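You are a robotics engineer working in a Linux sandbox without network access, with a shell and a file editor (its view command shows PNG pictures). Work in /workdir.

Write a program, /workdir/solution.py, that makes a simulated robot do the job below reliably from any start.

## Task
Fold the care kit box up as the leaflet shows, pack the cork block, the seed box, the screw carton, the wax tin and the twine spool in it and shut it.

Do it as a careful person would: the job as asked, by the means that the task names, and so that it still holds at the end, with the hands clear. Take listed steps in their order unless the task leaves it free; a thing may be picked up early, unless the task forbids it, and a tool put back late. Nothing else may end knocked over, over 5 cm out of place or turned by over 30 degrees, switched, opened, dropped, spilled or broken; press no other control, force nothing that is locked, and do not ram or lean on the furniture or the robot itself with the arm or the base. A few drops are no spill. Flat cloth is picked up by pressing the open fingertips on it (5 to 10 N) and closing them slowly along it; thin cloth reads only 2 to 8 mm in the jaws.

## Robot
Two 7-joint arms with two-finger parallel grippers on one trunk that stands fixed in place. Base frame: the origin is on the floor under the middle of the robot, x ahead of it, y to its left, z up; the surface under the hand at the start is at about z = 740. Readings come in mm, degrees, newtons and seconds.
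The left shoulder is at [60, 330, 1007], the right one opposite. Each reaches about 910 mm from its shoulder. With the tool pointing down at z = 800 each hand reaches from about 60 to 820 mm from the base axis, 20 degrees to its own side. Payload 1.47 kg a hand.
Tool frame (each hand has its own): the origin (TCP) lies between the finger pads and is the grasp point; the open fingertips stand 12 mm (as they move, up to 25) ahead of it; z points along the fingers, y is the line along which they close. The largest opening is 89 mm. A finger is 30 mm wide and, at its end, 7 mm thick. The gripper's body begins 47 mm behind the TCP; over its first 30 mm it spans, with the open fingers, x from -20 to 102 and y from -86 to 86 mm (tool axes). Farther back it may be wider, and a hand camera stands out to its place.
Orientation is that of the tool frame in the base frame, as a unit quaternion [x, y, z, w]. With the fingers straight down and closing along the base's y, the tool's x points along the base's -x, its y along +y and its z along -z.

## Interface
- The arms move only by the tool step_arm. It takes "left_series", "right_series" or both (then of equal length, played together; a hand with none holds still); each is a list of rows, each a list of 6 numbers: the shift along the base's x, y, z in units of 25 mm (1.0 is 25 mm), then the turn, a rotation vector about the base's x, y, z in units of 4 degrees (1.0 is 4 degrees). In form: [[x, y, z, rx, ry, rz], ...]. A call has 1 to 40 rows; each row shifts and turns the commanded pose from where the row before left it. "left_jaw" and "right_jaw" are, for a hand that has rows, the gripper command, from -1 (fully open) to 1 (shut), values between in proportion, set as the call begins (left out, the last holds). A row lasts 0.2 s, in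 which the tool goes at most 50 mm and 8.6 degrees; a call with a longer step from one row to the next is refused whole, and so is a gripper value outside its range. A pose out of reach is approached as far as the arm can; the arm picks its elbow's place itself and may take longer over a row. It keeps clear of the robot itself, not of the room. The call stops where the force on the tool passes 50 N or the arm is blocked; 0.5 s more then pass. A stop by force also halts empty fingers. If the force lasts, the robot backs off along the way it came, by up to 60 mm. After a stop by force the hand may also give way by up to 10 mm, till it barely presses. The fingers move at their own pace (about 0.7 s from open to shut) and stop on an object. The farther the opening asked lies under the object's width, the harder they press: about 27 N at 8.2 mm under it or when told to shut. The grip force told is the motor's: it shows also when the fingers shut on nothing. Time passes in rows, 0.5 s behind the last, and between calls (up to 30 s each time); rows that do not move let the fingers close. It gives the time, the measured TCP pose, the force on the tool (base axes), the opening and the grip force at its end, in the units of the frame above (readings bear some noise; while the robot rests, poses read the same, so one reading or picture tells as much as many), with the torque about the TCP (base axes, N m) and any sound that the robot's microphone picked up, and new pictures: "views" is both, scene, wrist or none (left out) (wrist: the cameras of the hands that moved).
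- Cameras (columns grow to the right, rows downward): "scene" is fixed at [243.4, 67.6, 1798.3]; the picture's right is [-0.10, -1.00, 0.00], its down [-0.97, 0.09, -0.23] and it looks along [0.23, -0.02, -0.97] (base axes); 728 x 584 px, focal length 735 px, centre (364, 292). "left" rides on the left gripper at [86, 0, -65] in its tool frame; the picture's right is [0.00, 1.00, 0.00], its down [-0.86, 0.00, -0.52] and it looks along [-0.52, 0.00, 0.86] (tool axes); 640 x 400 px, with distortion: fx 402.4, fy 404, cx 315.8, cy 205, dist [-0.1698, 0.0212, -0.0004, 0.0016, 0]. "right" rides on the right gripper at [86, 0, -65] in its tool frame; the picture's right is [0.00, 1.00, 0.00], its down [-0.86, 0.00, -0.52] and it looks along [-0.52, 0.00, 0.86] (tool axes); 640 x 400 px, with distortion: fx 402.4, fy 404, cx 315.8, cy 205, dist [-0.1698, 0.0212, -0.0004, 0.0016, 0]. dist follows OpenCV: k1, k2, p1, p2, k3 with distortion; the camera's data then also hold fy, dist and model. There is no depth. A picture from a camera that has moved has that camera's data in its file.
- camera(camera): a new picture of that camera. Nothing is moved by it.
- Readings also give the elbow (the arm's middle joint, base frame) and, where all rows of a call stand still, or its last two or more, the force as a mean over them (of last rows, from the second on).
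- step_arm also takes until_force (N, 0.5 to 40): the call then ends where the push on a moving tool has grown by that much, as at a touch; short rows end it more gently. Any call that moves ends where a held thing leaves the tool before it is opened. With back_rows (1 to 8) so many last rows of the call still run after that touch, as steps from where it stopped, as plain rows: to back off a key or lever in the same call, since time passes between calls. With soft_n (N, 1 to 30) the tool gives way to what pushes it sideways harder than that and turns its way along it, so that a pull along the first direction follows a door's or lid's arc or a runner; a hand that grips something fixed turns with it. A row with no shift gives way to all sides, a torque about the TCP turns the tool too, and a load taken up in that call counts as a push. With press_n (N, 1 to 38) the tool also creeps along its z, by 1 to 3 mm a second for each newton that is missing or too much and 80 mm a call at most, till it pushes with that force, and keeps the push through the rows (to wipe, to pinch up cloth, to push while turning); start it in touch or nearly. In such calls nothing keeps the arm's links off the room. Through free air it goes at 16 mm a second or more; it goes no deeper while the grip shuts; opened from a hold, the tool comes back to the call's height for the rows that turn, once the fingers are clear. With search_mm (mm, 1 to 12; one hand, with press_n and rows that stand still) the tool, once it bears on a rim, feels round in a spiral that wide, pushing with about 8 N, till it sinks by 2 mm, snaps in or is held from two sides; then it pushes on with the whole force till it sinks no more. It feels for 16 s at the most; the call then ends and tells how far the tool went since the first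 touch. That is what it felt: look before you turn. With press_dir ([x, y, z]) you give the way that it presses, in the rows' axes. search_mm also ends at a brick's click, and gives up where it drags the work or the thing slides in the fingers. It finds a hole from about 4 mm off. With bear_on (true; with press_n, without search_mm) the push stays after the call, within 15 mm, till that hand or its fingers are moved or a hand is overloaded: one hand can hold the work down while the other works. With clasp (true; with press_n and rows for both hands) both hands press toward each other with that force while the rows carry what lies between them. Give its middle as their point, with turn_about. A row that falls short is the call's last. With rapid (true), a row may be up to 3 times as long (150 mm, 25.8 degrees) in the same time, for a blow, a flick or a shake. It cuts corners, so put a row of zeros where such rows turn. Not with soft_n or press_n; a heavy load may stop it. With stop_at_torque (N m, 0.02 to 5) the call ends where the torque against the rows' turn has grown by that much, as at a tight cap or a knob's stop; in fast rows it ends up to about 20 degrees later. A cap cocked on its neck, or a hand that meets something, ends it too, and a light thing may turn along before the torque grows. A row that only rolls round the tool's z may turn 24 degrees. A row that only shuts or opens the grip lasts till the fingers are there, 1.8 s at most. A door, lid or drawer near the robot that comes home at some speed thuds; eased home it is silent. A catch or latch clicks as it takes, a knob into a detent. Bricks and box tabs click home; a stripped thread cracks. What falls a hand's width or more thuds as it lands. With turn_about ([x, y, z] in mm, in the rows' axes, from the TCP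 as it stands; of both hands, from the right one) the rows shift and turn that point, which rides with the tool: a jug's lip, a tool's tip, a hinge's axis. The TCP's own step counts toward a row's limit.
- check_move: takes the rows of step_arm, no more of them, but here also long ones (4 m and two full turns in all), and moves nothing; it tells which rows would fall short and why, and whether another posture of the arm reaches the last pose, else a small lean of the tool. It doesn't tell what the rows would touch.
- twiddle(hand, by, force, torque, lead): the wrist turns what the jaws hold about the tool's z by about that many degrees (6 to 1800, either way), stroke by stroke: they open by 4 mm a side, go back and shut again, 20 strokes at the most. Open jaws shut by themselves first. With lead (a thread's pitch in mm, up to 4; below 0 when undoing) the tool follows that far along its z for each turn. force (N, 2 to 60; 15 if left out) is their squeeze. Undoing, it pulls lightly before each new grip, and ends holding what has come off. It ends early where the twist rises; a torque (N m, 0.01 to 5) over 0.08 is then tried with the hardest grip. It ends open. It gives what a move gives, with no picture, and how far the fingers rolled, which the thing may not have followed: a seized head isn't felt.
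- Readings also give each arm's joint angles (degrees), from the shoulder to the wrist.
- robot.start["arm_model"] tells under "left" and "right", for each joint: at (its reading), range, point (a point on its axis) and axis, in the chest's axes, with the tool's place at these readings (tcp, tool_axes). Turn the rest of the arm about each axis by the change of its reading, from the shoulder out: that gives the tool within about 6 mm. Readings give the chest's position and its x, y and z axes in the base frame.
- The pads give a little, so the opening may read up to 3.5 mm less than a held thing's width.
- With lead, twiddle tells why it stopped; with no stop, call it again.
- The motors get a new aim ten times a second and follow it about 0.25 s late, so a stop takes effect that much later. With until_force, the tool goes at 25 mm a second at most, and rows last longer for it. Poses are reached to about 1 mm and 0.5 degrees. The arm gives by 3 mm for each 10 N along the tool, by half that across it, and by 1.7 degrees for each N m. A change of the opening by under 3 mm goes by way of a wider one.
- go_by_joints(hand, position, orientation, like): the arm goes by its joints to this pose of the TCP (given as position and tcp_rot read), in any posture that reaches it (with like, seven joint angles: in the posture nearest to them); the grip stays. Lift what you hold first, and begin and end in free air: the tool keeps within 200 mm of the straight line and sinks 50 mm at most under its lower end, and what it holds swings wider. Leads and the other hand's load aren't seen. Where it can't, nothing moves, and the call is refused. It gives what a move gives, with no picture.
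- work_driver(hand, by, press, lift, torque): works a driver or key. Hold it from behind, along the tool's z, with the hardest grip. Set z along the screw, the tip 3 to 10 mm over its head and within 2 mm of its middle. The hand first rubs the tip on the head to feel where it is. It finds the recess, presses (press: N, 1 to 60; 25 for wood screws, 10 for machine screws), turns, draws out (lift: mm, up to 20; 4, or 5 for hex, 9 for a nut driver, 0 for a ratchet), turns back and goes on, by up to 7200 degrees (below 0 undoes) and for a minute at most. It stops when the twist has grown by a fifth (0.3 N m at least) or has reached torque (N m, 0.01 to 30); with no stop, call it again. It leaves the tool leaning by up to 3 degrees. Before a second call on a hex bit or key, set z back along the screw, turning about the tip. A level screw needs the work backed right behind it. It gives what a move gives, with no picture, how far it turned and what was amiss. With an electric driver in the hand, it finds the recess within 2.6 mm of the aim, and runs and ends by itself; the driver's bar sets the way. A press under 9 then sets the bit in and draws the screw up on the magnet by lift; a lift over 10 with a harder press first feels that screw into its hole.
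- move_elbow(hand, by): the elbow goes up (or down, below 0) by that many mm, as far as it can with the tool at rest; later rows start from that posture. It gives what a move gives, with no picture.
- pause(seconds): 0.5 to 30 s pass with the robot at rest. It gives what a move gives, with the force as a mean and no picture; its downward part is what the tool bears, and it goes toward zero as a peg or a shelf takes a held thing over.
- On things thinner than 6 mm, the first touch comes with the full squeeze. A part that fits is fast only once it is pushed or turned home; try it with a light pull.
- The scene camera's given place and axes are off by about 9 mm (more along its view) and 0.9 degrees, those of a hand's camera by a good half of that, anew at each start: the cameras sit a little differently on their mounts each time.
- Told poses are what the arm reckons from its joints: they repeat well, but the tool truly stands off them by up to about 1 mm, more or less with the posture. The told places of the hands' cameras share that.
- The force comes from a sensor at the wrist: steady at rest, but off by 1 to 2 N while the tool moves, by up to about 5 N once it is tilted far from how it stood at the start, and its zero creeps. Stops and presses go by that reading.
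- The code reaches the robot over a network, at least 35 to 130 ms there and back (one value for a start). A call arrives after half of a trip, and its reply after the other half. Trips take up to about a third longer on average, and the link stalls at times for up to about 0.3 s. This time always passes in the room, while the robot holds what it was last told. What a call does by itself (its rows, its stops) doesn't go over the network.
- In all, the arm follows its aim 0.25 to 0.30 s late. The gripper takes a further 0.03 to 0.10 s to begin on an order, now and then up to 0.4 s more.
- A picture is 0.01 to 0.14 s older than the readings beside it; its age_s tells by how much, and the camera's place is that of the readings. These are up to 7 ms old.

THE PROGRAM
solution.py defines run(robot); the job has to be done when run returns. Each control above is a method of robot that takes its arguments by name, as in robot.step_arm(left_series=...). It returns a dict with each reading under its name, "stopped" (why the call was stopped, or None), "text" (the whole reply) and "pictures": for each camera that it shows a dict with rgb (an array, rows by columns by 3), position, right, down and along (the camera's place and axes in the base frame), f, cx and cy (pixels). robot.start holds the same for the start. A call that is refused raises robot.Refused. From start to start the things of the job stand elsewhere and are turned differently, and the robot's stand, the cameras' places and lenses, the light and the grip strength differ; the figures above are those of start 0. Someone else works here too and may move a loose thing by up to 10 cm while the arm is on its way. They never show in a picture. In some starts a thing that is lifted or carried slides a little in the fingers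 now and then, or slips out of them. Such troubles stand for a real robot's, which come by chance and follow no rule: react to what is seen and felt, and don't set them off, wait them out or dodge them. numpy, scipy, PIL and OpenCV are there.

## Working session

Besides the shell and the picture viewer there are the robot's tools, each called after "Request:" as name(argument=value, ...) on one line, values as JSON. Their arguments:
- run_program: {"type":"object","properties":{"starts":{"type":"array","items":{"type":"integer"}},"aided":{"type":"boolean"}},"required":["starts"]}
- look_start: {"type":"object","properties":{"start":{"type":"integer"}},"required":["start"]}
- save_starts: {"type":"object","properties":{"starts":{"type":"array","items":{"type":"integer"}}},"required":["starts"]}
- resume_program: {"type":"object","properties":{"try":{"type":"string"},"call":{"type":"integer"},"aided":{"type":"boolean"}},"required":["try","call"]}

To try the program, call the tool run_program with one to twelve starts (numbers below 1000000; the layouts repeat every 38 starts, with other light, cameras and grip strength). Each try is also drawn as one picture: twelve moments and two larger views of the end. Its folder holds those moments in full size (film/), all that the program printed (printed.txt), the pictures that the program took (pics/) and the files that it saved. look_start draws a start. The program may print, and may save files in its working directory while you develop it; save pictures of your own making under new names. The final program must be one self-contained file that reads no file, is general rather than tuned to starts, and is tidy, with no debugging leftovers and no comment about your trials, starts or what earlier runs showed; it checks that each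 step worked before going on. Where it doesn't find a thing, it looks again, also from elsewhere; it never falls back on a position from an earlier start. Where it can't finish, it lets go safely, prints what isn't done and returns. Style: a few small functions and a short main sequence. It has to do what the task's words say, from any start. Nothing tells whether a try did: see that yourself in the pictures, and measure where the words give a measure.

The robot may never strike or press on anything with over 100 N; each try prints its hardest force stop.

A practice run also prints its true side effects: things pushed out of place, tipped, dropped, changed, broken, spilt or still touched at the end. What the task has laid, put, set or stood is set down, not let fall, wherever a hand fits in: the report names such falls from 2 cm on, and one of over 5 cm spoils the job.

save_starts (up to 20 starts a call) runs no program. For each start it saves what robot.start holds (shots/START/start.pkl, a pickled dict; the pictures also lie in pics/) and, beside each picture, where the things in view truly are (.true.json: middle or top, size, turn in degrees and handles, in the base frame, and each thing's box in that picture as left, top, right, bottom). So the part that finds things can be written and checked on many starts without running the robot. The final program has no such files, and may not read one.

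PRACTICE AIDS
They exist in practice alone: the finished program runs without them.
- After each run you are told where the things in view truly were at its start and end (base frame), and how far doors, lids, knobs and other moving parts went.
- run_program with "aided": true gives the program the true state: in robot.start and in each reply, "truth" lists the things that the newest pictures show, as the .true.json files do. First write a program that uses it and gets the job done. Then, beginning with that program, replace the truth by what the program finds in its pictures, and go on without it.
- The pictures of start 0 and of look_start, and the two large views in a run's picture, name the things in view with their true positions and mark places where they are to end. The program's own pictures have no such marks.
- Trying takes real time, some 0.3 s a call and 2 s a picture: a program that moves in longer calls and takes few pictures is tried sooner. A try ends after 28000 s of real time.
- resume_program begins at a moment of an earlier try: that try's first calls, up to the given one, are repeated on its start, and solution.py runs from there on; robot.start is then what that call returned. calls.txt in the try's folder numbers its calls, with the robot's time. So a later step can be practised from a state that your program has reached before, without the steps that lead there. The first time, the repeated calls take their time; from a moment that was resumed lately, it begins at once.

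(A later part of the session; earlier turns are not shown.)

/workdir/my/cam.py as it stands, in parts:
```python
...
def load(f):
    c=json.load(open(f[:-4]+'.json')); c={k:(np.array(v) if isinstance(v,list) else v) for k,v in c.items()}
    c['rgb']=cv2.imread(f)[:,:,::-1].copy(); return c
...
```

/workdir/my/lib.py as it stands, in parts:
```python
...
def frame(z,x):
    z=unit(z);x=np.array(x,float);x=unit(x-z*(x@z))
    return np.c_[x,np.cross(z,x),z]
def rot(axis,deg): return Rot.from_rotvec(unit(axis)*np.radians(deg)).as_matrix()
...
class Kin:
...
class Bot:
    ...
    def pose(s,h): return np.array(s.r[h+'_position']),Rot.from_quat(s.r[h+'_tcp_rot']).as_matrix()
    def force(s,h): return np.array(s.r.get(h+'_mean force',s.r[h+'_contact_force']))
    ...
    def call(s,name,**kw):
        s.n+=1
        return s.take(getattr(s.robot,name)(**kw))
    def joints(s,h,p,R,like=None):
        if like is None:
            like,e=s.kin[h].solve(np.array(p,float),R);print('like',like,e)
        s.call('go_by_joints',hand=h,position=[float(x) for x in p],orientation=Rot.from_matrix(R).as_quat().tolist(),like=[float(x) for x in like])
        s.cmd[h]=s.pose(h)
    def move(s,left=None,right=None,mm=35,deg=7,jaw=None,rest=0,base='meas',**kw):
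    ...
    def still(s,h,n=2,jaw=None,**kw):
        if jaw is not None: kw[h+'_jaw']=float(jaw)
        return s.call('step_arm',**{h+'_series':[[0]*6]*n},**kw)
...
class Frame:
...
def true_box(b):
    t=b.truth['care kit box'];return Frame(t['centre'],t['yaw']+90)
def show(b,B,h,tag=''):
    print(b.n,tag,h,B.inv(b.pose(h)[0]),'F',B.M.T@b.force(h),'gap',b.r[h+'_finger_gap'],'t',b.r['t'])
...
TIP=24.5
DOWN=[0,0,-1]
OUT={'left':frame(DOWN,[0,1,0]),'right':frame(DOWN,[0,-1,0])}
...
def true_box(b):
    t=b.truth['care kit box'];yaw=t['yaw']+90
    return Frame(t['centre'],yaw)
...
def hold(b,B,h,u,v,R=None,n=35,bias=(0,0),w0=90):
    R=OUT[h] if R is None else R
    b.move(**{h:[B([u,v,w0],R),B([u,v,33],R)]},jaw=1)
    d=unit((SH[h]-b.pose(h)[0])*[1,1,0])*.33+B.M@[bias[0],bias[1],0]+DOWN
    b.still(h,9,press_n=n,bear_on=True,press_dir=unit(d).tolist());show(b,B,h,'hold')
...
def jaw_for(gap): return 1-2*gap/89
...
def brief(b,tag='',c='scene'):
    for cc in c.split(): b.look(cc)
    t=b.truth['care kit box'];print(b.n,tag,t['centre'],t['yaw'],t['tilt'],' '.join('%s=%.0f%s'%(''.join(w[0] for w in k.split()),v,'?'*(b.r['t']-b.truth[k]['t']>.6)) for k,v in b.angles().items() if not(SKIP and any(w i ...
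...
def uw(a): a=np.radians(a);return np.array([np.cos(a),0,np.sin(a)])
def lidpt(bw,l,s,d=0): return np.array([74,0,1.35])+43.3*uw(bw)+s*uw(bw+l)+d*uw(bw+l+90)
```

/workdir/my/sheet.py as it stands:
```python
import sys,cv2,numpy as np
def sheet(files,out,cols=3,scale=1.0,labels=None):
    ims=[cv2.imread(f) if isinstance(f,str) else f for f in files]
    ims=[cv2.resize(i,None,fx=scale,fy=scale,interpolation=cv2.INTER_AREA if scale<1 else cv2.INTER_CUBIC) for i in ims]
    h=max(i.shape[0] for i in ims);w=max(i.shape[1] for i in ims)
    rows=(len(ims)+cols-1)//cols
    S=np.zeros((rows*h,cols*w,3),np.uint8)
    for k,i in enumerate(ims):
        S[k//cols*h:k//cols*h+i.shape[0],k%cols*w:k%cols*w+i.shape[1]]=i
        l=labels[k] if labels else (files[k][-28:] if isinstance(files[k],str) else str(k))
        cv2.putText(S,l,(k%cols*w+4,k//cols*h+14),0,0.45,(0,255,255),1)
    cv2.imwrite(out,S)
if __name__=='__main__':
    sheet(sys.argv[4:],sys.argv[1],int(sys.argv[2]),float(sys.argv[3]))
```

Request:
resume_program(try="runs/033_start4", call=235, aided=true)

```text
start 4: the program ran to its end; ended at 434 s after 45 calls; force stops 4, the hardest at 67 N; side effects: none; picture: runs/034_start4/film.png
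truly, at the start (base frame, mm): care kit box middle [501.0, -241.0, 741.0], turned -85.0 degrees; cork block middle [542.0, 221.0, 763.0], turned -90.0 degrees; care kit box inside top [503.0, -241.0, 743.0], turned -85.0 degrees; seed box middle [634.0, 265.0, 762.0], turned -89.0 degrees; screw carton middle [628.0, 170.0, 765.0], turned -98.0 degrees; wax tin middle [454.0, 273.0, 763.0], turned -93.0 degrees; twine spool middle [450.0, 178.0, 767.0], turned -93.0 degrees; goods board middle [540.0, 222.0, 746.0], turned -93.0 degrees; care kit box left front ear middle [392.0, -128.0, 741.0], turned to -0.0 degrees (shut 90.0, open 0.0); care kit box front wall middle [406.0, -250.0, 741.0], turned to -0.0 degrees (shut 90.0, open 0.0); care kit box left side middle [490.0, -118.0, 741.0], turned to 0.0 degrees (shut 90.0, open 0.0); care kit box wall top middle [381.0, -252.0, 741.0], turned to -0.0 degrees (shut 90.0, open 0.0); care kit box inner wall middle [357.0, -254.0, 741.0], turned to -0.0 degrees (shut 90.0, open 0.0); care kit box left back ear middle [584.0, -109.0, 741.0], turned to 0.0 degrees (shut 90.0, open 0.0); care kit box back wall middle [597.0, -232.0, 741.0], turned to -0.0 degrees (shut 90.0, open 0.0); care kit box right front ear middle [415.0, -372.0, 741.0], turned to -0.0 degrees (shut 90.0, open 0.0)
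truly, at the end (base frame, mm): care kit box middle [413.0, -170.0, 741.0], turned -92.0 degrees; cork block middle [542.0, 221.0, 763.0], turned -90.0 degrees; care kit box inside top [414.0, -170.0, 743.0], turned -92.0 degrees; seed box middle [634.0, 265.0, 762.0], turned -89.0 degrees; screw carton middle [628.0, 170.0, 765.0], turned -98.0 degrees; wax tin middle [454.0, 273.0, 763.0], turned -93.0 degrees; twine spool middle [450.0, 178.0, 767.0], turned -93.0 degrees; care kit box front wall middle [338.0, -167.0, 763.0], turned to 89.3 degrees (shut 90.0, open 0.0); care kit box wall top middle [342.0, -167.0, 785.0], turned to 84.9 degrees (shut 90.0, open 0.0); care kit box inner wall middle [345.0, -167.0, 764.0], turned to 94.1 degrees (shut 90.0, open 0.0); care kit box lid flap middle [543.0, -174.0, 908.0], turned to 97.7 degrees (shut 90.0, open 0.0); care kit box lid middle [538.0, -174.0, 839.0], turned to 22.6 degrees (shut 90.0, open 0.0); care kit box right lid wing middle [520.0, -275.0, 847.0], turned to 74.4 degrees (shut 90.0, open 0.0); care kit box left lid wing middle [527.0, -73.0, 847.0], turned to 74.6 degrees (shut 90.0, open 0.0); care kit box right side middle [409.0, -272.0, 763.0], turned to 88.8 degrees (shut 90.0, open 0.0); care kit box left side middle [416.0, -68.0, 763.0], turned to 88.8 degrees (shut 90.0, open 0.0)
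truly, parts that move: care kit box left front ear turns from 90 (shut) to 0 (open) degrees: -0 at the start, -0 to 90 on the way, 89.5 at the end; care kit box front wall turns from 90 (shut) to 0 (open) degrees: -0 at the start, -0 to 90.5 on the way, 89.3 at the end; care kit box left side turns from 90 (shut) to 0 (open) degrees: 0 at the start, 0 to 88.9 on the way, 88.8 at the end; care kit box wall top turns from 90 (shut) to 0 (open) degrees: -0 at the start, -0 to 84.9 on the way, 84.9 at the end; care kit box inner wall turns from 90 (shut) to 0 (open) degrees: -0 at the start, -0 to 97 on the way, 94.1 at the end; care kit box left back ear turns from 90 (shut) to 0 (open) degrees: 0 at the start, 0 to 94.8 on the way, 94 at the end; care kit box back wall turns from 90 (shut) to 0 (open) degrees: -0 at the start, -0 to 90.8 on the way, 90.8 at the end; care kit box right front ear turns from 90 (shut) to 0 (open) degrees: -0 at the start, -0 to -0 on the way, -0 at the end
[0.9 0.4 0.5] gap 0.0 t 411.7
21  [414.0, -170.0, 742.0] -92.0 0 lf=97 l=16 rlw=79 llw=80 lbe=85? bw=82 rbe=85?
22  right [ 55.6   0.2 135.1] F [2.3 0.7 2.1] gap 0.0 t 413.1
24  [414.0, -170.0, 741.0] -92.0 0 lf=97 l=27 rlw=79 llw=80 lbe=85? bw=91 rbe=85?
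25  right [ 39.3   0.3 119.5] F [ 5.5 -1.7 12.2] gap 0.0 t 414.5
27  [414.0, -170.0, 741.0] -92.0 0 lf=97 l=44 rlw=79 llw=79 lbe=85? bw=91 rbe=90
   ! stopped in row 3 (right hand): the force on the tool passed its limit at 62 N (the readings are from after the stop); the commanded pose is now the measured one
   stopped: stopped in row 3 (right hand): the force on the tool passed its limit at 62 N (the readings are from after the stop); the commanded pose is now the measured one
28  right [ 40.9   1.4 117.6] F [3.5 0.4 3. ] gap 0.0 t 416.0
30  [413.0, -170.0, 741.0] -92.0 0 lf=97 l=44 rlw=77 llw=78 lbe=93 bw=91 rbe=90?
   ! stopped in row 4 (right hand): the force on the tool passed its limit at 67 N (the readings are from after the stop); the commanded pose is now the measured one
   stopped: stopped in row 4 (right hand): the force on the tool passed its limit at 67 N (the readings are from after the stop); the commanded pose is now the measured one
31  right [ 44.2   2.8 113.6] F [3.1 0.6 2.6] gap 0.0 t 417.6
33  [413.0, -170.0, 741.0] -92.0 0 lf=97 l=44 rlw=76 llw=76 lbe=94 bw=91 rbe=90?
   ! stopped in row 5 (right hand): the force on the tool passed its limit at 65 N (the readings are from after the stop); the commanded pose is now the measured one
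   stopped: stopped in row 5 (right hand): the force on the tool passed its limit at 65 N (the readings are from after the stop); the commanded pose is now the measured one
34  right [ 45.2   3.4 111.9] F [ 2.9 -0.3  3.8] gap 0.0 t 419.3
36  [412.0, -169.0, 741.0] -92.0 0 lf=97 l=44 rlw=75 llw=76 lbe=94 bw=91 rbe=90?
   ! stopped in row 4 (right hand): the force on the tool passed its limit at 66 N (the readings are from after the stop); the commanded pose is now the measured one
   stopped: stopped in row 4 (right hand): the force on the tool passed its limit at 66 N (the readings are from after the stop); the commanded pose is now the measured one
37  right [ 45.4   4.1 111. ] F [ 2.6 -0.3  3.9] gap 0.0 t 420.9
39  [411.0, -169.0, 741.0] -92.0 0 lf=97 l=44 rlw=75 llw=75 lbe=94 bw=91 rbe=90?
42  [412.0, -169.0, 741.0] -92.0 0 lf=97 l=44 rlw=75 llw=75 lbe=94 bw=91 rbe=90?
45  [413.0, -170.0, 741.0] -92.0 0 lf=98 l=23 rlw=74 llw=75 lbe=94? bw=91? rbe=90?
```

```bash
cd /workdir; head -20 runs/034_start4/printed.txt | cut -c1-200; ls runs/034_start4/pics | grep left.png | tr '\n' ' '; f=$(ls runs/034_start4/pics/*left.png); python3 my/sheet.py /tmp/s.png 3 0.66 $(echo $f | tr ' ' '\n' | sed -n '2p;4p;5p;6p;7p;12p')
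```

```text
1  [411.0, -172.0, 741.0] -92.0 0 lf=97 l=10 rlw=79 llw=80 lbe=85 bw=45 rbe=85
   ! left hand out of reach, approached as far as the arm can: row 1 (row 1: the arm is stretched; short by 7.0 mm and 0.0 degrees)
   ! left hand out of reach, approached as far as the arm can: row 1 (row 1: the arm is stretched; short by 27.0 mm and 0.0 degrees)
8  [415.0, -171.0, 741.0] -92.0 0 lf=97 l=10? rlw=79? llw=80? lbe=85 bw=44 rbe=85
9  left [-93.6   0.4  34. ] F [ 0.2 -0.2  0.2] gap 88.7 t 405.0
11  [415.0, -171.0, 741.0] -92.0 0 lf=97 l=10? rlw=79? llw=80? lbe=85 bw=44 rbe=85
13  right [164.7  -0.5 153.8] F [0.7 0.4 0.2] gap 0.0 t 408.4
15  [414.0, -170.0, 741.0] -92.0 0 lf=97 l=12 rlw=79 llw=80 lbe=85? bw=44? rbe=85?
16  right [125.6   0.5 154.3] F [ 0.7 -0.1  0.7] gap 0.0 t 410.0
18  [414.0, -170.0, 742.0] -92.0 0 lf=97 l=14 rlw=79 llw=80 lbe=85? bw=44? rbe=85?
19  right [ 85.4  -0.  149.6] F [0.9 0.4 0.5] gap 0.0 t 411.7
21  [414.0, -170.0, 742.0] -92.0 0 lf=97 l=16 rlw=79 llw=80 lbe=85? bw=82 rbe=85?
22  right [ 55.6   0.2 135.1] F [2.3 0.7 2.1] gap 0.0 t 413.1
24  [414.0, -170.0, 741.0] -92.0 0 lf=97 l=27 rlw=79 llw=80 lbe=85? bw=91 rbe=85?
25  right [ 39.3   0.3 119.5] F [ 5.5 -1.7 12.2] gap 0.0 t 414.5
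27  [414.0, -170.0, 741.0] -92.0 0 lf=97 l=44 rlw=79 llw=79 lbe=85? bw=91 rbe=90
   ! stopped in row 3 (right hand): the force on the tool passed its limit at 62 N (the readings are from after the stop); the commanded pose is now the measured one
   stopped: stopped in row 3 (right hand): the force on the tool passed its limit at 62 N (the readings are from after the stop); the commanded pose is now the measured one
28  right [ 40.9   1.4 117.6] F [3.5 0.4 3. ] gap 0.0 t 416.0
30  [413.0, -170.0, 741.0] -92.0 0 lf=97 l=44 rlw=77 llw=78 lbe=93 bw=91 rbe=90?
293_left.png 297_left.png 300_left.png 303_left.png 306_left.png 309_left.png 312_left.png 315_left.png 318_left.png 321_left.png 324_left.png 327_left.png 
```

View /workdir/runs/034_start4/film.png

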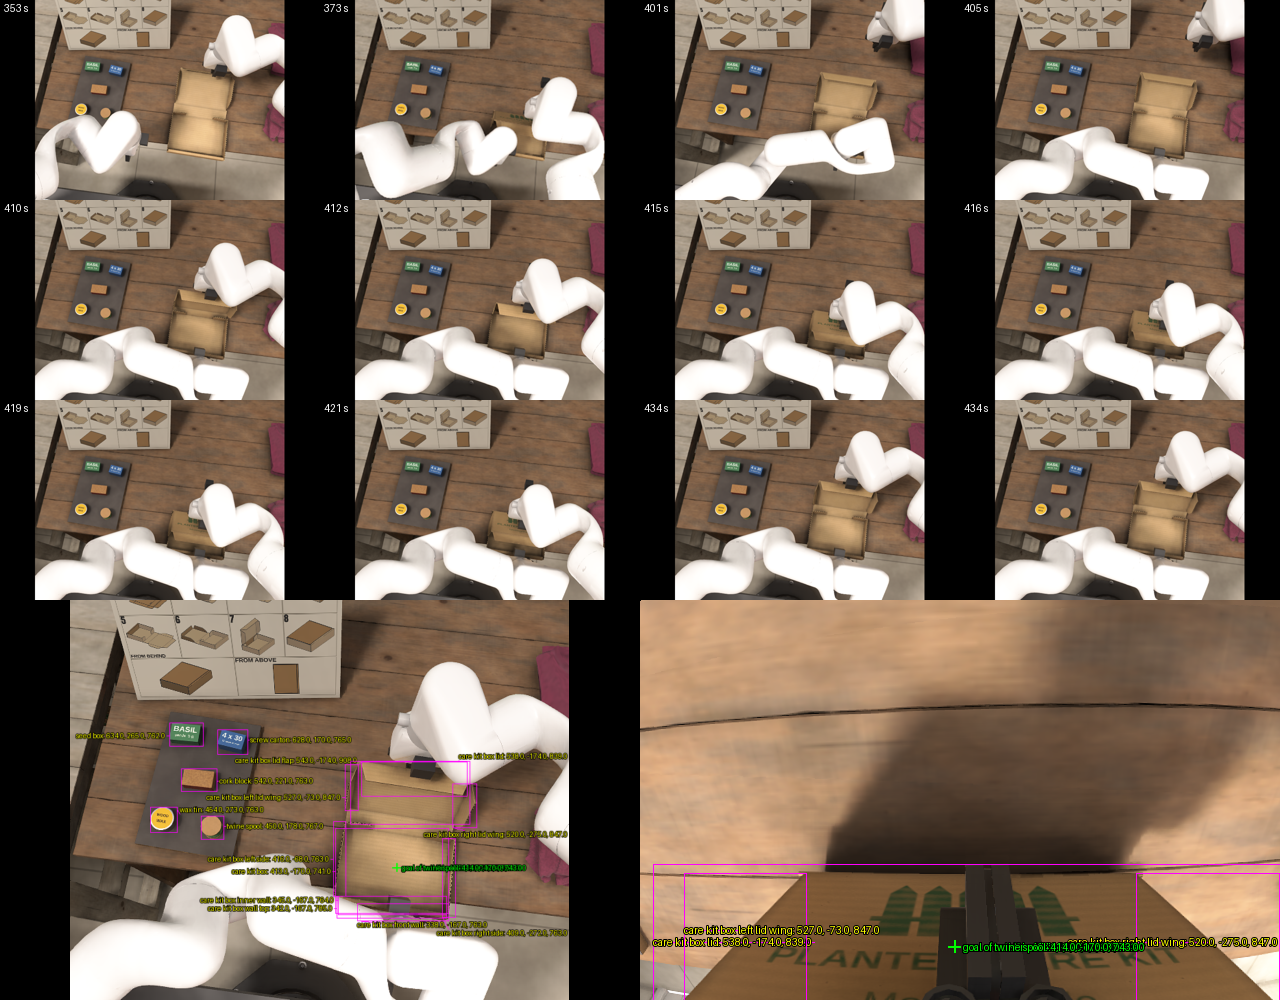

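View /tmp/s.png

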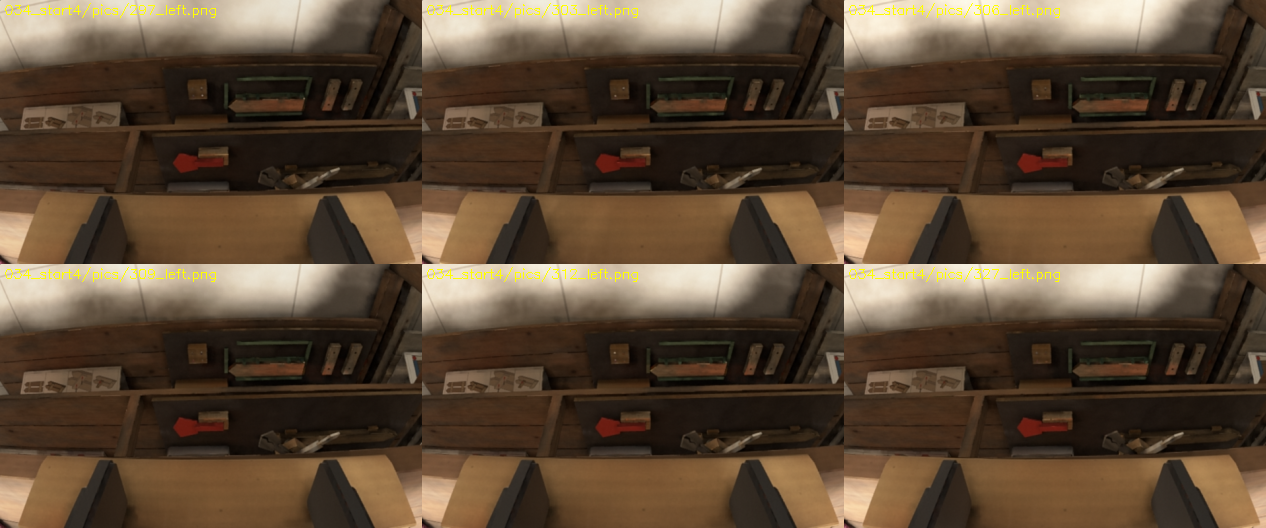

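```bash
cd /workdir; sed -n 250,282p runs/034_start4/calls.txt | tr '\n' ';'; python3 my/sheet.py /tmp/s2.png 2 1.0 runs/004_start6/pics/{005,007,010,012}_left.png
```

```text
250 408.6 s camera;251 410.0 s step_arm;252 410.1 s camera;253 410.2 s camera;254 411.7 s step_arm;255 411.7 s camera;256 411.8 s camera;257 413.1 s step_arm;258 413.2 s camera;259 413.3 s camera;260 414.5 s step_arm;261 414.6 s camera;262 414.7 s camera;263 416.0 s step_arm;264 416.1 s camera;265 416.2 s camera;266 417.6 s step_arm;267 417.7 s camera;268 417.8 s camera;269 419.3 s step_arm;270 419.4 s camera;271 419.5 s camera;272 420.9 s step_arm;273 420.9 s camera;274 421.0 s camera;275 429.6 s pause;276 429.7 s camera;277 429.8 s camera;278 434.2 s step_arm;279 434.3 s camera;280 434.4 s camera;
```

```bash
cd /workdir
cat > my/e1.py <<'E'
SKIP=('side','front','top','inner')
def run(robot):
    import pickle
    b=Bot(robot);brief(b);B=true_box(b);R=OUT['right'];L=OUT['left'];F=frame(DOWN,[1,0,0])
    m=pickle.load(open('/workdir/shots/4/start.pkl','rb'))['arm_model'];b.kin={h:Kin(m[h]) for h in m if h in ('left','right')}
    P=lambda u,w:B([u+15,0,w+TIP],F)
    b.move(right=[P(70,125),P(110,130),P(200,130)],mm=15);brief(b,'released','scene right')
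    b.move(left=B([-120,0,160],b.pose('left')[1]))
    V=frame([0,-.25,-1],[0,1,0])
    b.joints('left',*B([20,130,150],V));brief(b,'','scene left')
    for u,w in ((110,130),(70,125),(40,110),(30,103)):
        b.move(right=P(u,w),mm=12);show(b,B,'right');brief(b,'','scene left')
E
cat my/lib.py my/e1.py > solution.py
```

```text
(no output)
```

Request:
resume_program(try="runs/034_start4", call=259, aided=true)

```text
start 4: the program ran to its end; ended at 428 s after 20 calls; force stops 0; side effects: kit on the floor; kit left dust is still touched; picture: runs/035_start4/film.png
truly, at the start (base frame, mm): care kit box middle [501.0, -241.0, 741.0], turned -85.0 degrees; cork block middle [542.0, 221.0, 763.0], turned -90.0 degrees; care kit box inside top [503.0, -241.0, 743.0], turned -85.0 degrees; seed box middle [634.0, 265.0, 762.0], turned -89.0 degrees; screw carton middle [628.0, 170.0, 765.0], turned -98.0 degrees; wax tin middle [454.0, 273.0, 763.0], turned -93.0 degrees; twine spool middle [450.0, 178.0, 767.0], turned -93.0 degrees; goods board middle [540.0, 222.0, 746.0], turned -93.0 degrees; care kit box left front ear middle [392.0, -128.0, 741.0], turned to -0.0 degrees (shut 90.0, open 0.0); care kit box front wall middle [406.0, -250.0, 741.0], turned to -0.0 degrees (shut 90.0, open 0.0); care kit box left side middle [490.0, -118.0, 741.0], turned to 0.0 degrees (shut 90.0, open 0.0); care kit box wall top middle [381.0, -252.0, 741.0], turned to -0.0 degrees (shut 90.0, open 0.0); care kit box inner wall middle [357.0, -254.0, 741.0], turned to -0.0 degrees (shut 90.0, open 0.0); care kit box left back ear middle [584.0, -109.0, 741.0], turned to 0.0 degrees (shut 90.0, open 0.0); care kit box back wall middle [597.0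, -232.0, 741.0], turned to -0.0 degrees (shut 90.0, open 0.0); care kit box right front ear middle [415.0, -372.0, 741.0], turned to -0.0 degrees (shut 90.0, open 0.0)
truly, at the end (base frame, mm): care kit box middle [297.0, -156.0, 87.0], turned -88.0 degrees; cork block middle [542.0, 221.0, 763.0], turned -90.0 degrees; care kit box inside top [295.0, -156.0, 88.0], turned -88.0 degrees; seed box middle [634.0, 265.0, 762.0], turned -89.0 degrees; screw carton middle [628.0, 170.0, 765.0], turned -98.0 degrees; goods board middle [540.0, 222.0, 746.0], turned -93.0 degrees; purple t-shirt middle [515.0, -526.0, 766.0], its own corners (two of the hem, then the upper outer ends) [[427.0, -479.0, 742.0], [543.0, -597.0, 742.0], [562.0, -575.0, 756.0], [493.0, -452.0, 741.0]], the middle of its top edge [622.0, -591.0, 748.0], 20% lying open
truly, parts that move: care kit box left front ear turns from 90 (shut) to 0 (open) degrees: -0 at the start, -0 to 89.5 on the way, 89.5 at the end; care kit box front wall turns from 90 (shut) to 0 (open) degrees: -0 at the start, -0 to 89.5 on the way, 89.3 at the end; care kit box left side turns from 90 (shut) to 0 (open) degrees: 0 at the start, 0 to 88.9 on the way, 88.8 at the end; care kit box wall top turns from 90 (shut) to 0 (open) degrees: -0 at the start, -0 to 84.8 on the way, 84.8 at the end; care kit box inner wall turns from 90 (shut) to 0 (open) degrees: -0 at the start, -0 to 95.9 on the way, 94.2 at the end; care kit box left back ear turns from 90 (shut) to 0 (open) degrees: 0 at the start, 0 to 90.1 on the way, 85.1 at the end; care kit box back wall turns from 90 (shut) to 0 (open) degrees: -0 at the start, -0 to 90.6 on the way, 45.3 at the end; care kit box right front ear turns from 90 (shut) to 0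 (open) degrees: -0 at the start, -0 to -0 on the way, -0 at the end
1  [414.0, -171.0, 741.0] -92.0 0 l=27 lf=97 llw=80 rlw=79 bw=91 lbe=90
4 released [417.0, -171.0, 741.0] -92.0 0 l=11 lf=97 llw=80 rlw=79 bw=91? lbe=90?
like [ 54.3  11.3 -13.6 119.3  20.2  42.4 115. ] 0.01568866377059852
8  [417.0, -171.0, 741.0] -92.0 0 l=11 lf=97 llw=80 rlw=79 bw=46 lbe=85 rbe=85?
9  right [125.2   0.4 155. ] F [ 0.4 -0.2  0.6] gap 0.0 t 423.9
11  [347.0, -167.0, 741.0] -92.0 0 l=11 lf=97 llw=80 rlw=79 bw=47 lbe=85 rbe=85
12  right [ 84.6   0.3 149.3] F [0.3 0.1 0.5] gap 0.0 t 425.5
14  [345.0, -167.0, 736.0] -92.0 12 l=12 lf=97 llw=80 rlw=79 bw=48 lbe=86 rbe=86
15  right [ 55.2  -0.1 134.3] F [0.6 0.5 0.2] gap 0.0 t 426.9
17  [319.0, -169.0, 609.0] -91.0 72 l=11 lf=97 llw=80 rlw=79 bw=45 lbe=85 rbe=85
   ! heard: thud
18  right [ 45.    0.4 127.2] F [-0.4 -0.   0.5] gap 0.0 t 428.1
20  [297.0, -156.0, 87.0] -88.0 113 l=11? lf=97? llw=80? rlw=79? bw=45? lbe=85? rbe=85?
```

```bash
cd /workdir
ls runs/031_start4 runs/027_start4; cat runs/031_start4/printed.txt | cut -c1-170; tail -5 runs/027_start4/printed.txt | cut -c1-170
```

```text
runs/027_start4:
calls.txt
film
film.png
pics
printed.txt
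solution.py

runs/031_start4:
calls.txt
film
film.png
pics
printed.txt
solution.py
1  [407.0, -172.0, 742.0] -92.0 0 llw=80 lf=97 lbe=83 rlw=79 rbe=83
3  left [-68.2  69.7  45.1] F [ 0.1 -0.3  0. ] gap 9.6 t 307.6
5  right [254.5 -50.9  37.3] F [ 2.  -0.6  0.3] gap 2.9 t 314.0
6  right [212.1 -49.9 122.5] F [ 2.9 -0.7  0.5] gap 2.9 t 316.5
7  [408.0, -171.0, 742.0] -92.0 1 llw=80 lf=89 lbe=83 l=14 bw=18 rlw=79 rbe=83
8  right [156.8 -49.4 167.3] F [ 2.6 -0.2  0.8] gap 2.9 t 318.7
9  [409.0, -171.0, 742.0] -92.0 1 llw=80 lf=86 lbe=84 l=14 bw=18 rlw=79 rbe=83
10  right [119.7 -49.8 181.6] F [ 3.  -0.4  3.6] gap 2.9 t 320.4
11  [409.0, -172.0, 741.0] -92.0 0 llw=80 lf=83 lbe=86 l=14 bw=18 rlw=79 rbe=83
16  [409.0, -172.0, 742.0] -92.0 0 llw=80 lf=89 lbe=84 l=-0 bw=18 rlw=79 rbe=83
18  right [199.3 -20.3 123.5] F [ 0.1 -0.1  0.6] gap 0.0 t 335.9
19  [409.0, -172.0, 742.0] -92.0 0 llw=80 lf=98 lbe=84 l=-1 bw=18 rlw=79 rbe=83
20  right [164.9 -19.7 150.4] F [0.1 0.  0.5] gap 0.0 t 337.4
21  [409.0, -172.0, 742.0] -92.0 0 llw=80 lf=98 lbe=84 l=-1 bw=18 rlw=79 rbe=83
22  right [125.1 -21.3 163.9] F [ 0.1 -0.9  0.5] gap 0.0 t 339.0
23  [409.0, -172.0, 742.0] -92.0 0 llw=80 lf=98 lbe=84 l=-1 bw=22 rlw=79 rbe=83
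24  right [ 84.9 -18.9 166.6] F [ 0.4 -0.2  0.1] gap 0.0 t 340.5
25  [409.0, -172.0, 742.0] -92.0 0 llw=80 lf=98 lbe=84 l=-1 bw=22 rlw=79 rbe=83
26  right [ 45.2 -20.3 159.9] F [0.5 0.1 0.4] gap 0.0 t 342.0
27  [409.0, -172.0, 742.0] -92.0 0 llw=80 lf=98 lbe=84 l=-1 bw=22 rlw=79 rbe=83
30  [409.0, -172.0, 742.0] -92.0 0 llw=80 lf=98 lbe=83 l=-1 bw=22 rlw=79 rbe=83
33  [409.0, -172.0, 741.0] -92.0 0 llw=80 lf=98 lbe=83 l=-1 bw=22 rlw=79 rbe=83
48 over right [245.5 -29.7  31.5] F [-0.  -0.4  5.2] gap 0.0 t 299.2
49  [408.0, -174.0, 742.0] -92.0 0 ls=89 rs=89 lfe=90 rfe=90 lbe=83 rbe=83 wt=82 iw=97 fw=89 llw=80 rlw=79 lf=166
51 rest [408.0, -174.0, 742.0] -92.0 0 ls=89 rs=89 lfe=90 rfe=90 lbe=83 rbe=83 wt=82 iw=97 fw=89 llw=80 rlw=79 lf=97
53  [407.0, -172.0, 742.0] -92.0 0 ls=89 rs=89 lfe=90 rfe=90 lbe=83 rbe=83 wt=82 iw=97 fw=89 llw=80 rlw=79 lf=97
{'back wall': ([482.0, -175.0, 742.0], [503.0, -176.0, 742.0]), 'lid': ([524.0, -177.0, 741.0], [594.0, -179.0, 742.0]), 'left lid wing': ([598.0, -82.0, 742.0], [600.0, 
```

```bash
cd /workdir; sed -n '/^def run/,$p' runs/031_start4/solution.py; echo; sed -n '/^def run/,$p' runs/027_start4/solution.py; echo;  sed -n '/^def run/,$p' runs/026_start4/solution.py; echo; sed -n '/^def run/,$p' runs/025_start4/solution.py; echo; sed -n '/^def run/,$p' runs/024_start4/solution.py; echo; sed -n '/^def run/,$p' runs/020_start4/solution.py
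```

```text
def run(robot):
    b=Bot(robot);brief(b);B=true_box(b);R=OUT['right'];L=OUT['left'];F=frame(DOWN,[1,0,0])
    b.move(left=[B([-69,70,110],L),B([-69,70,45],L)],jaw=jaw_for(35));b.still('left',4,jaw=1);show(b,B,'left')
    def G(bw,l,f=92,d=36):
        return B(lidpt(bw,l,138.7)+d*uw(bw+l+f)+[0,-50,0],frame(-uw(bw+l+f),[0,-1,0]))
    b.move(right=[G(0,0,d=90),G(0,0)],jaw=jaw_for(35));b.still('right',4,jaw=1);show(b,B,'right')
    for bw,l in ((30,0),(60,-10),(86,-28)):
        b.move(right=[G(bw-20,l*.6),G(bw-10,l*.8),G(bw,l)],mm=14,deg=4);show(b,B,'right');brief(b)
    b.call('pause',seconds=4)
    b.move(right=[G(70,-20),G(50,-10)],mm=14,deg=4);b.still('right',4,jaw=jaw_for(35));b.move(right=G(50,-10,d=80));brief(b)
    P=lambda u,w:B([u+15,-20,w+TIP],F)
    b.move(right=[P(200,200),P(240,160),P(235,85)],jaw=1)
    for u,w in ((185,100),(150,125),(110,140),(70,142),(30,135)):
        b.move(right=P(u,w),mm=12);show(b,B,'right');brief(b)
    b.call('pause',seconds=4)
    b.move(right=[P(110,145),P(200,130)],mm=25);brief(b)
    b.still('left',4,jaw=jaw_for(35));b.move(left=[B([-69,70,110],L),B([-69,220,130],L)]);brief(b)

def run(robot):
    b=Bot(robot);brief(b);B=true_box(b);R=OUT['right'];L=OUT['left'];F=frame(DOWN,[1,0,0])
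    b.move(right=[B([-70,0,110],R),B([-70,0,45],R)],jaw=jaw_for(35));b.still('right',4,jaw=1);show(b,B,'right')
    B2=Frame((410,-180),0);b.move(right=B2([-70,0,45],R),mm=12,deg=3,rest=1);b.still('right',4,jaw=jaw_for(35))
    b.move(right=[B2([-70,0,100],R),B2([100,-150,110],R)]);brief(b);B=true_box(b)
    b.move(left=B([150,60,110],L),right=B([198,-150,100],R),jaw=1)
    hold(b,B,'left',160,30,bias=(0,-.15))
    fold(b,B,'right',(198,-96.3),(0,-1),35.2,R,15,140)
    b.move(left=B([160,30,90],L));b.move(left=B([198,160,90],L),right=B([170,-30,90],R));brief(b);B=true_box(b)
    hold(b,B,'right',170,-30,bias=(0,.15))
    fold(b,B,'left',(198,96.3),(0,1),35.2,L,15,140)
    b.move(right=B([170,-30,90],R));b.move(right=[B([250,-60,100],R),B([310,-30,90],F)],left=B([150,60,90],L));brief(b);B=true_box(b)
    hold(b,B,'left',150,50,bias=(.15,0))
    fold(b,B,'right',(256,-30),(1,0),35,F,20,176)
    b.move(left=B([150,50,110],L));brief(b)
    print({k:(v.get('pivot'),v.get('centre')) for k,v in b.truth.items() if 'lid' in k or 'back wall' in k})

def run(robot):
    b=Bot(robot);brief(b);B=true_box(b);R=OUT['right'];L=OUT['left'];F=frame(DOWN,[1,0,0])
    for a in (6,0):
        b.move(left=outer(B,'left',(-75.4,4),a,10,77),rest=3);show(b,B,'left');brief(b,'','left');print(b.r['text'][-300:])
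    b.still('left',4,jaw=jaw_for(30));show(b,B,'left');brief(b)
    b.move(left=B([-70,77,100],L));V=frame([0,-.6,-.8],[0,1,0]);b.move(left=B([-50,150,100],V));brief(b,'','left')
    b.move(right=[outer(B,'right',(-84,5),0,64,-54),outer(B,'right',(-84,70),0,64,-54)]);brief(b,'','left')
    b.move(right=B([-50,-200,150],R),left=B([-50,200,150],L));brief(b)

def run(robot):
    b=Bot(robot);brief(b);B=true_box(b);R=OUT['right'];L=OUT['left'];F=frame(DOWN,[1,0,0])
    g=46;O=lambda u,w,v=77:outer(B,'left',(u,w),0,g,v)
    b.move(left=[O(-82,100,100),O(-82,75)],jaw=jaw_for(g))
    b.move(left=[O(-82,30),O(-82,10)],mm=6);show(b,B,'left');brief(b,'','left')
    b.move(left=O(-82,3),mm=3,rest=1);show(b,B,'left');brief(b,'','left')
    b.move(left=O(-89,3.3),mm=3,rest=1);show(b,B,'left');brief(b,'','left')
    g=26;b.move(left=O(-78,3.5),jaw=jaw_for(g),rest=3);show(b,B,'left');brief(b,'','left')
    g=20;b.move(left=O(-77,4),jaw=1,rest=3);show(b,B,'left');brief(b,'','left')
    if b.r['left_finger_gap']>14:
        for a in (4,8,12):
            b.move(left=outer(B,'left',(-77,4),a,20,77),rest=3);show(b,B,'left');brief(b,'','left')
    show(b,B,'right')

def run(robot):
    b=Bot(robot);brief(b);B=true_box(b);R=OUT['right'];L=OUT['left'];F=frame(DOWN,[1,0,0])
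    b.move(left=B([20,70,50],L));hold(b,B,'left',48,72,bias=(-.15,0),w0=50);brief(b);B=true_box(b)
    O=lambda u,w,v=-54:outer(B,'right',(u,w),0,64,v)
    b.move(right=outer(B,'right',(-142,20),0,89,-54));b.move(right=outer(B,'right',(-129,12),0,64,-54),jaw=jaw_for(64))
    b.move(right=O(-125,2));brief(b)
    press_arc(b,B,'right',(1,0),43,11,50,9,10);brief(b)
    b.move(right=[O(-92,30),O(-77,26)],mm=6);show(b,B,'right');brief(b)
    b.move(right=O(-78,12),mm=8);show(b,B,'right');brief(b)
    b.move(right=O(-78,3),mm=8);show(b,B,'right');brief(b)
    b.still('right',6,press_n=20,bear_on=True,press_dir=unit([-.25,-.05,-1]).tolist());show(b,B,'right');brief(b)
    b.move(left=[B([48,75,110],L)]);brief(b);B=true_box(b)
    g=38;O=lambda u,w,v=77:outer(B,'left',(u,w),0,g,v)
    b.move(left=[O(-82,100,100),O(-82,75)],jaw=jaw_for(g))
    for w in (40,25,14,5):
        b.move(left=O(-82,w),mm=5,rest=1);show(b,B,'left');brief(b,'','left')
        if b.force('left')[2]>25: return
    for g in (30,22,14,4):
        b.move(left=outer(B,'left',(-77,5),0,max(g,12),77),jaw=jaw_for(g),rest=3);show(b,B,'left');brief(b,'','left')
    show(b,B,'right')
    b.still('left',4,jaw=jaw_for(30));b.move(left=B([-65,72,100],L));V=frame([0,-.6,-.8],[0,1,0]);b.move(left=B([-50,150,100],V));brief(b,'','left')

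def run(robot):
    b=Bot(robot);state(b);B=true_box(b);R=OUT['right'];L=OUT['left'];F=frame(DOWN,[1,0,0])
    b.move(right=B([0,-175,90],R),jaw=1)
    hold(b,B,'left',0,40,bias=(0,-.15))
    side(b,B,'right')
    b.move(right=B([0,-150,90],R),left=B([0,40,90],L))
    b.move(right=B([0,-50,90],R),left=B([0,165,90],L));brief(b);B=true_box(b)
    hold(b,B,'right',0,-50,bias=(0,.15))
    side(b,B,'left');brief(b);B=true_box(b)
    ear(b,B,'left',-1)
    b.move(left=B([100,140,90],L))
    ear(b,B,'left',1)
    b.move(right=B([0,-50,90],R));b.move(right=B([-100,-140,90],R),left=B([0,65,90],L));brief(b);B=true_box(b)
    hold(b,B,'left',20,70,bias=(-.15,0))
    ear(b,B,'right',-1)
    b.move(right=B([100,-140,90],R))
    ear(b,B,'right',1)
    b.move(right=[B([0,-100,100],R),B([-183,-40,90],F)]);brief(b);B=true_box(b)
    lift(b,B,'right',(-164,-25),(1,0),90,F,10,top=45,end=0,n=12)
    P=lambda u,w:B([u-15,-25,w+TIP],F)
    b.move(right=[P(-118,66),P(-100,60),P(-84,42),P(-76,35)],mm=8,rest=4);show(b,B,'right');brief(b)
    O=lambda u,w,a=0,v=-70:outer(B,'right',(u,w),a,89,v)
    b.move(right=[P(-100,45),P(-125,75)],mm=20)
    b.move(right=[O(-128,80)],jaw=-1)
    b.move(right=[O(-128,4)],mm=12);brief(b)
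    press_arc(b,B,'right',(1,0),43,11,50,9,14)
    b.move(right=[O(-92,30)],mm=6)
    b.move(right=[O(-76,30)],mm=6);show(b,B,'right');brief(b)
```

```bash
cd /workdir; cat > my/e1.py <<'E'
SKIP=('side','front','top','inner','ear')
def over(b,B,h,hinge,out,L,R,top,wait=25):
    o=np.array([out[0],out[1],0.]);c=np.array([hinge[0],hinge[1],0.])
    def P(th,r,dw=0):
        a=np.radians(th)
        return B(c+o*(r*np.cos(a)+1.35*np.sin(a)+15)+[0,0,TIP+1.35+r*np.sin(a)-1.35*np.cos(a)+dw],R)
    W=lambda d,w:B(c+o*(d+15)+[0,0,TIP+w],R)
    b.move(**{h:[W(25,60),W(25,20)]},mm=20)
    b.move(**{h:[P(a,L*.75,-1) for a in np.linspace(90,top,5)]},mm=9,rest=wait);show(b,B,h,'over');brief(b,'',h)
    b.move(**{h:[P(a,L*.75,2) for a in np.linspace(top,95,4)[1:]]+[P(60,L,-8),W(L*.6,70)]},mm=20);brief(b,'rest',h)
def run(robot):
    b=Bot(robot);brief(b);B=true_box(b);R=OUT['right'];L=OUT['left'];F=frame(DOWN,[1,0,0])
    b.move(right=[B([260,-100,110],R),B([198,-150,100],R)],jaw=1)
    hold(b,B,'left',160,45,bias=(0,-.15))
    over(b,B,'right',(198,-96.3),(0,-1),35.2,R,162)
    b.move(left=B([160,45,90],L));b.move(left=B([198,160,90],L),right=B([170,-45,90],R));brief(b);B=true_box(b)
    hold(b,B,'right',170,-45,bias=(0,.15))
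    over(b,B,'left',(198,96.3),(0,1),35.2,L,162)
    b.move(right=B([170,-45,110],R));brief(b);B=true_box(b)
    b.move(left=[B([-69,70,110],L),B([-69,70,45],L)],jaw=jaw_for(35));b.still('left',4,jaw=1);show(b,B,'left')
    def G(bw,l,f=92,d=36):
        return B(lidpt(bw,l,138.7)+d*uw(bw+l+f)+[0,-50,0],frame(-uw(bw+l+f),[0,-1,0]))
    b.move(right=[G(0,0,d=90),G(0,0)],jaw=jaw_for(35));b.still('right',4,jaw=1);show(b,B,'right')
    for bw,l in ((30,0),(60,-5)):
        b.move(right=[G(bw-20,l*.6),G(bw-10,l*.8),G(bw,l)],mm=14,deg=4)
    b.call('pause',seconds=3)
    b.move(right=[G(40,0),G(25,0)],mm=14,deg=4);b.still('right',4,jaw=jaw_for(35));b.move(right=G(25,0,d=80));brief(b)
    P=lambda u,w:B([u+15,-40,w+TIP],F)
    b.move(right=[P(200,180),P(255,130),P(255,45)],jaw=1);brief(b,'','right')
    A=lambda a,r=176,dw=-18:P(74+r*np.cos(np.radians(a)),r*np.sin(np.radians(a))+dw)
    b.move(right=[A(a) for a in (22,30,40,50)]+[P(150,125),P(110,140),P(70,142),P(30,135)],mm=12,rest=15);brief(b)
    b.move(right=[P(110,145),P(200,130),P(250,170)],mm=25);brief(b)
    B=Frame([500,-170],0)
    b.move(left=B([-69,70,45],L),right=B([210,-60,190],F),mm=12,deg=2);b.still('left',4,jaw=jaw_for(35));b.move(left=B([-69,70,130],L));brief(b);B=true_box(b)
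    S=rot([0,1,0],-15)@frame(DOWN,[-1,0,0])
    b.move(left=[B([-120,0,120],frame(DOWN,[-1,0,0])),B([-110,0,100],S),B([-100,0,35],S),B([-93,0,35],S)],jaw=-1);show(b,B,'left');brief(b)
    P=lambda u,w:B([u+15,0,w+TIP],F)
    b.move(right=[P(205,160),P(200,130)],jaw=1)
    for u,w in ((110,130),(70,125),(40,110),(20,90),(5,70),(0,55),(-5,47),(-10,43)):
        b.move(right=P(u,w),mm=12);show(b,B,'right');brief(b)
        if b.r['stopped'] or b.force('right')[2]>15: break
    b.call('pause',seconds=8);brief(b)
    b.move(right=[P(-10,120),P(150,120)],mm=12);brief(b,'','scene right')
E
cat my/lib.py my/e1.py > solution.py
```

```text
(no output)
```

Request:
resume_program(try="runs/031_start4", call=177, aided=true)

```text
start 4: the program ran to its end; ended at 424 s after 67 calls; force stops 0; side effects: kit left dust is still touched; picture: runs/036_start4/film.png
truly, at the start (base frame, mm): care kit box middle [501.0, -241.0, 741.0], turned -85.0 degrees; cork block middle [542.0, 221.0, 763.0], turned -90.0 degrees; care kit box inside top [503.0, -241.0, 743.0], turned -85.0 degrees; seed box middle [634.0, 265.0, 762.0], turned -89.0 degrees; screw carton middle [628.0, 170.0, 765.0], turned -98.0 degrees; wax tin middle [454.0, 273.0, 763.0], turned -93.0 degrees; twine spool middle [450.0, 178.0, 767.0], turned -93.0 degrees; goods board middle [540.0, 222.0, 746.0], turned -93.0 degrees; care kit box left front ear middle [392.0, -128.0, 741.0], turned to -0.0 degrees (shut 90.0, open 0.0); care kit box front wall middle [406.0, -250.0, 741.0], turned to -0.0 degrees (shut 90.0, open 0.0); care kit box left side middle [490.0, -118.0, 741.0], turned to 0.0 degrees (shut 90.0, open 0.0); care kit box wall top middle [381.0, -252.0, 741.0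], turned to -0.0 degrees (shut 90.0, open 0.0); care kit box inner wall middle [357.0, -254.0, 741.0], turned to -0.0 degrees (shut 90.0, open 0.0); care kit box left back ear middle [584.0, -109.0, 741.0], turned to 0.0 degrees (shut 90.0, open 0.0); care kit box back wall middle [597.0, -232.0, 741.0], turned to -0.0 degrees (shut 90.0, open 0.0); care kit box right front ear middle [415.0, -372.0, 741.0], turned to -0.0 degrees (shut 90.0, open 0.0)
truly, at the end (base frame, mm): care kit box middle [295.0, -136.0, 714.0], turned -102.0 degrees; cork block middle [542.0, 221.0, 763.0], turned -90.0 degrees; care kit box inside top [296.0, -137.0, 716.0], turned -102.0 degrees; seed box middle [634.0, 265.0, 762.0], turned -89.0 degrees; screw carton middle [628.0, 170.0, 765.0], turned -98.0 degrees; wax tin middle [454.0, 273.0, 763.0], turned -93.0 degrees; twine spool middle [450.0, 178.0, 767.0], turned -93.0 degrees; care kit box lid middle [415.0, -174.0, 835.0], turned to 7.5 degrees (shut 90.0, open 0.0); care kit box lid flap middle [430.0, -184.0, 905.0], turned to 84.6 degrees (shut 90.0, open 0.0); care kit box left lid wing middle [422.0, -78.0, 854.0], turned to 91.4 degrees (shut 90.0, open 0.0); care kit box back wall middle [374.0, -157.0, 756.0], turned to 36.4 degrees (shut 90.0, open 0.0); care kit box right lid wing middle [383.0, -266.0, 835.0], turned to 93.0 degrees (shut 90.0, open 0.0); care kit box left back ear middle [370.0, -78.0, 766.0], turned to 83.7 degrees (shut 90.0, open 0.0); care kit box right back ear middle [339.0, -229.0, 751.0], turned to 83.6 degrees (shut 90.0, open 0.0); care kit box left side middle [308.0, -38.0, 745.0], turned to 88.8 degrees (shut 90.0, open 0.0); care kit box right side middle [267.0, -236.0, 724.0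], turned to 88.8 degrees (shut 90.0, open 0.0)
truly, parts that move: care kit box left front ear turns from 90 (shut) to 0 (open) degrees: -0 at the start, -0 to -0 on the way, -0 at the end; care kit box front wall turns from 90 (shut) to 0 (open) degrees: -0 at the start, -0 to 90.5 on the way, 89.3 at the end; care kit box left side turns from 90 (shut) to 0 (open) degrees: 0 at the start, 0 to 88.8 on the way, 88.8 at the end; care kit box wall top turns from 90 (shut) to 0 (open) degrees: -0 at the start, -0 to 82.9 on the way, 82.9 at the end; care kit box inner wall turns from 90 (shut) to 0 (open) degrees: -0 at the start, -0 to 98.2 on the way, 96.1 at the end; care kit box left back ear turns from 90 (shut) to 0 (open) degrees: 0 at the start, 0 to 85.4 on the way, 83.7 at the end; care kit box back wall turns from 90 (shut) to 0 (open) degrees: -0 at the start, -0.2 to 47.6 on the way, 36.4 at the end; care kit box right front ear turns from 90 (shut) to 0 (open) degrees: -0 at the start, -0 to -0 on the way, -0 at the end
9
4 hold left [158.   45.3  27. ] F [-5.1  7.1 24. ] gap 0.0 t 312.0
6 over right [199.1 -88.3  36.6] F [ 0.2 -2.9  2.8] gap 0.0 t 320.3
7  [408.0, -172.0, 742.0] -92.0 0 llw=80 lf=97 rlw=159
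9 rest [408.0, -172.0, 742.0] -92.0 0 llw=80 lf=97 rlw=93
12  [407.0, -172.0, 742.0] -92.0 0 llw=80 lf=97 rlw=93
14 hold right [167.  -43.5  26.4] F [-5.9 -4.4 26.9] gap 0.0 t 331.3
16 over left [198.8  86.4  36.2] F [1.  2.2 2.3] gap 0.0 t 340.5
17  [407.0, -172.0, 742.0] -92.0 0 llw=161 lf=97 rlw=93
19 rest [407.0, -172.0, 742.0] -92.0 0 llw=94 lf=97 rlw=93
21  [406.0, -172.0, 742.0] -92.0 0 llw=94 lf=97 rlw=93
23  left [-69.   69.9  46.2] F [ 0.3 -0.3  0.1] gap 9.6 t 350.3
25  right [255.  -50.3  38. ] F [ 0.6 -0.   0.3] gap 2.9 t 353.9
32  [407.0, -172.0, 742.0] -92.0 0 llw=94 lf=92 bw=18 rlw=93
34  [407.0, -172.0, 742.0] -92.0 0 llw=94 lf=92 bw=18? rlw=93
37  [406.0, -172.0, 743.0] -93.0 1 llw=94 lf=92 l=24 bw=18? rlw=93
39  [407.0, -172.0, 742.0] -92.0 0 llw=94? lf=92 l=10 bw=44 rlw=93
43  [503.0, -170.0, 741.0] -90.0 0 llw=94 lf=92 l=10 bw=43? rlw=93
   ! left hand out of reach, approached as far as the arm can: row 11 (row 11: joint 7 at its end (1 is at the shoulder); short by 6.0 mm and 7.0 degrees)
44  left [-109.7   17.7  120.2] F [ 0.2 -0.3  0.1] gap 88.7 t 394.4
45  [503.0, -170.0, 741.0] -90.0 0 llw=94 lf=92 l=10 bw=43? rlw=93
47  right [125.   -0.4 154.5] F [0.3 0.1 0.2] gap 0.0 t 399.5
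48  [428.0, -170.0, 741.0] -90.0 0 llw=94 lf=92 l=10 bw=43? rlw=93
49  right [ 85.3   0.6 149.1] F [0.3 0.4 0.6] gap 0.0 t 401.0
50  [390.0, -169.0, 741.0] -90.0 0 llw=94 lf=92 l=10 bw=43? rlw=93
51  right [ 54.4   0.3 134.3] F [0.5 0.  0.6] gap 0.0 t 402.4
52  [361.0, -169.0, 741.0] -90.0 0 llw=94 lf=92 l=10 bw=46 rlw=93
53  right [ 35.3  -0.5 114.5] F [0.5 0.2 0.8] gap 0.0 t 404.6
54  [350.0, -169.0, 741.0] -90.0 1 llw=94 lf=92 l=11 bw=48 rlw=93
55  right [19.8  0.2 94.8] F [0.3 0.  0.5] gap 0.0 t 406.5
56  [311.0, -168.0, 741.0] -90.0 0 llw=94 lf=92 l=9 bw=40 rlw=93
57  right [15.3  0.3 79.2] F [0.3 0.1 0.5] gap 0.0 t 407.6
58  [313.0, -167.0, 720.0] -91.0 21 llw=94 lf=92 l=8 bw=38 rlw=93
59  right [ 9.9 -0.9 71.3] F [0.5 0.1 0.3] gap 0.0 t 408.8
60  [303.0, -157.0, 718.0] -95.0 19 llw=94 lf=88 l=8 bw=38 rlw=93
61  right [ 5.2  0.7 68. ] F [0.4 0.  0.4] gap 0.0 t 409.8
62  [295.0, -137.0, 714.0] -102.0 20 llw=94 lf=85 l=8 bw=37 rlw=93
64  [295.0, -137.0, 714.0] -102.0 20 llw=93 lf=85 l=8 bw=37 rlw=93
67  [295.0, -136.0, 714.0] -102.0 20 llw=91 lf=85 l=8 bw=36 rlw=93
```

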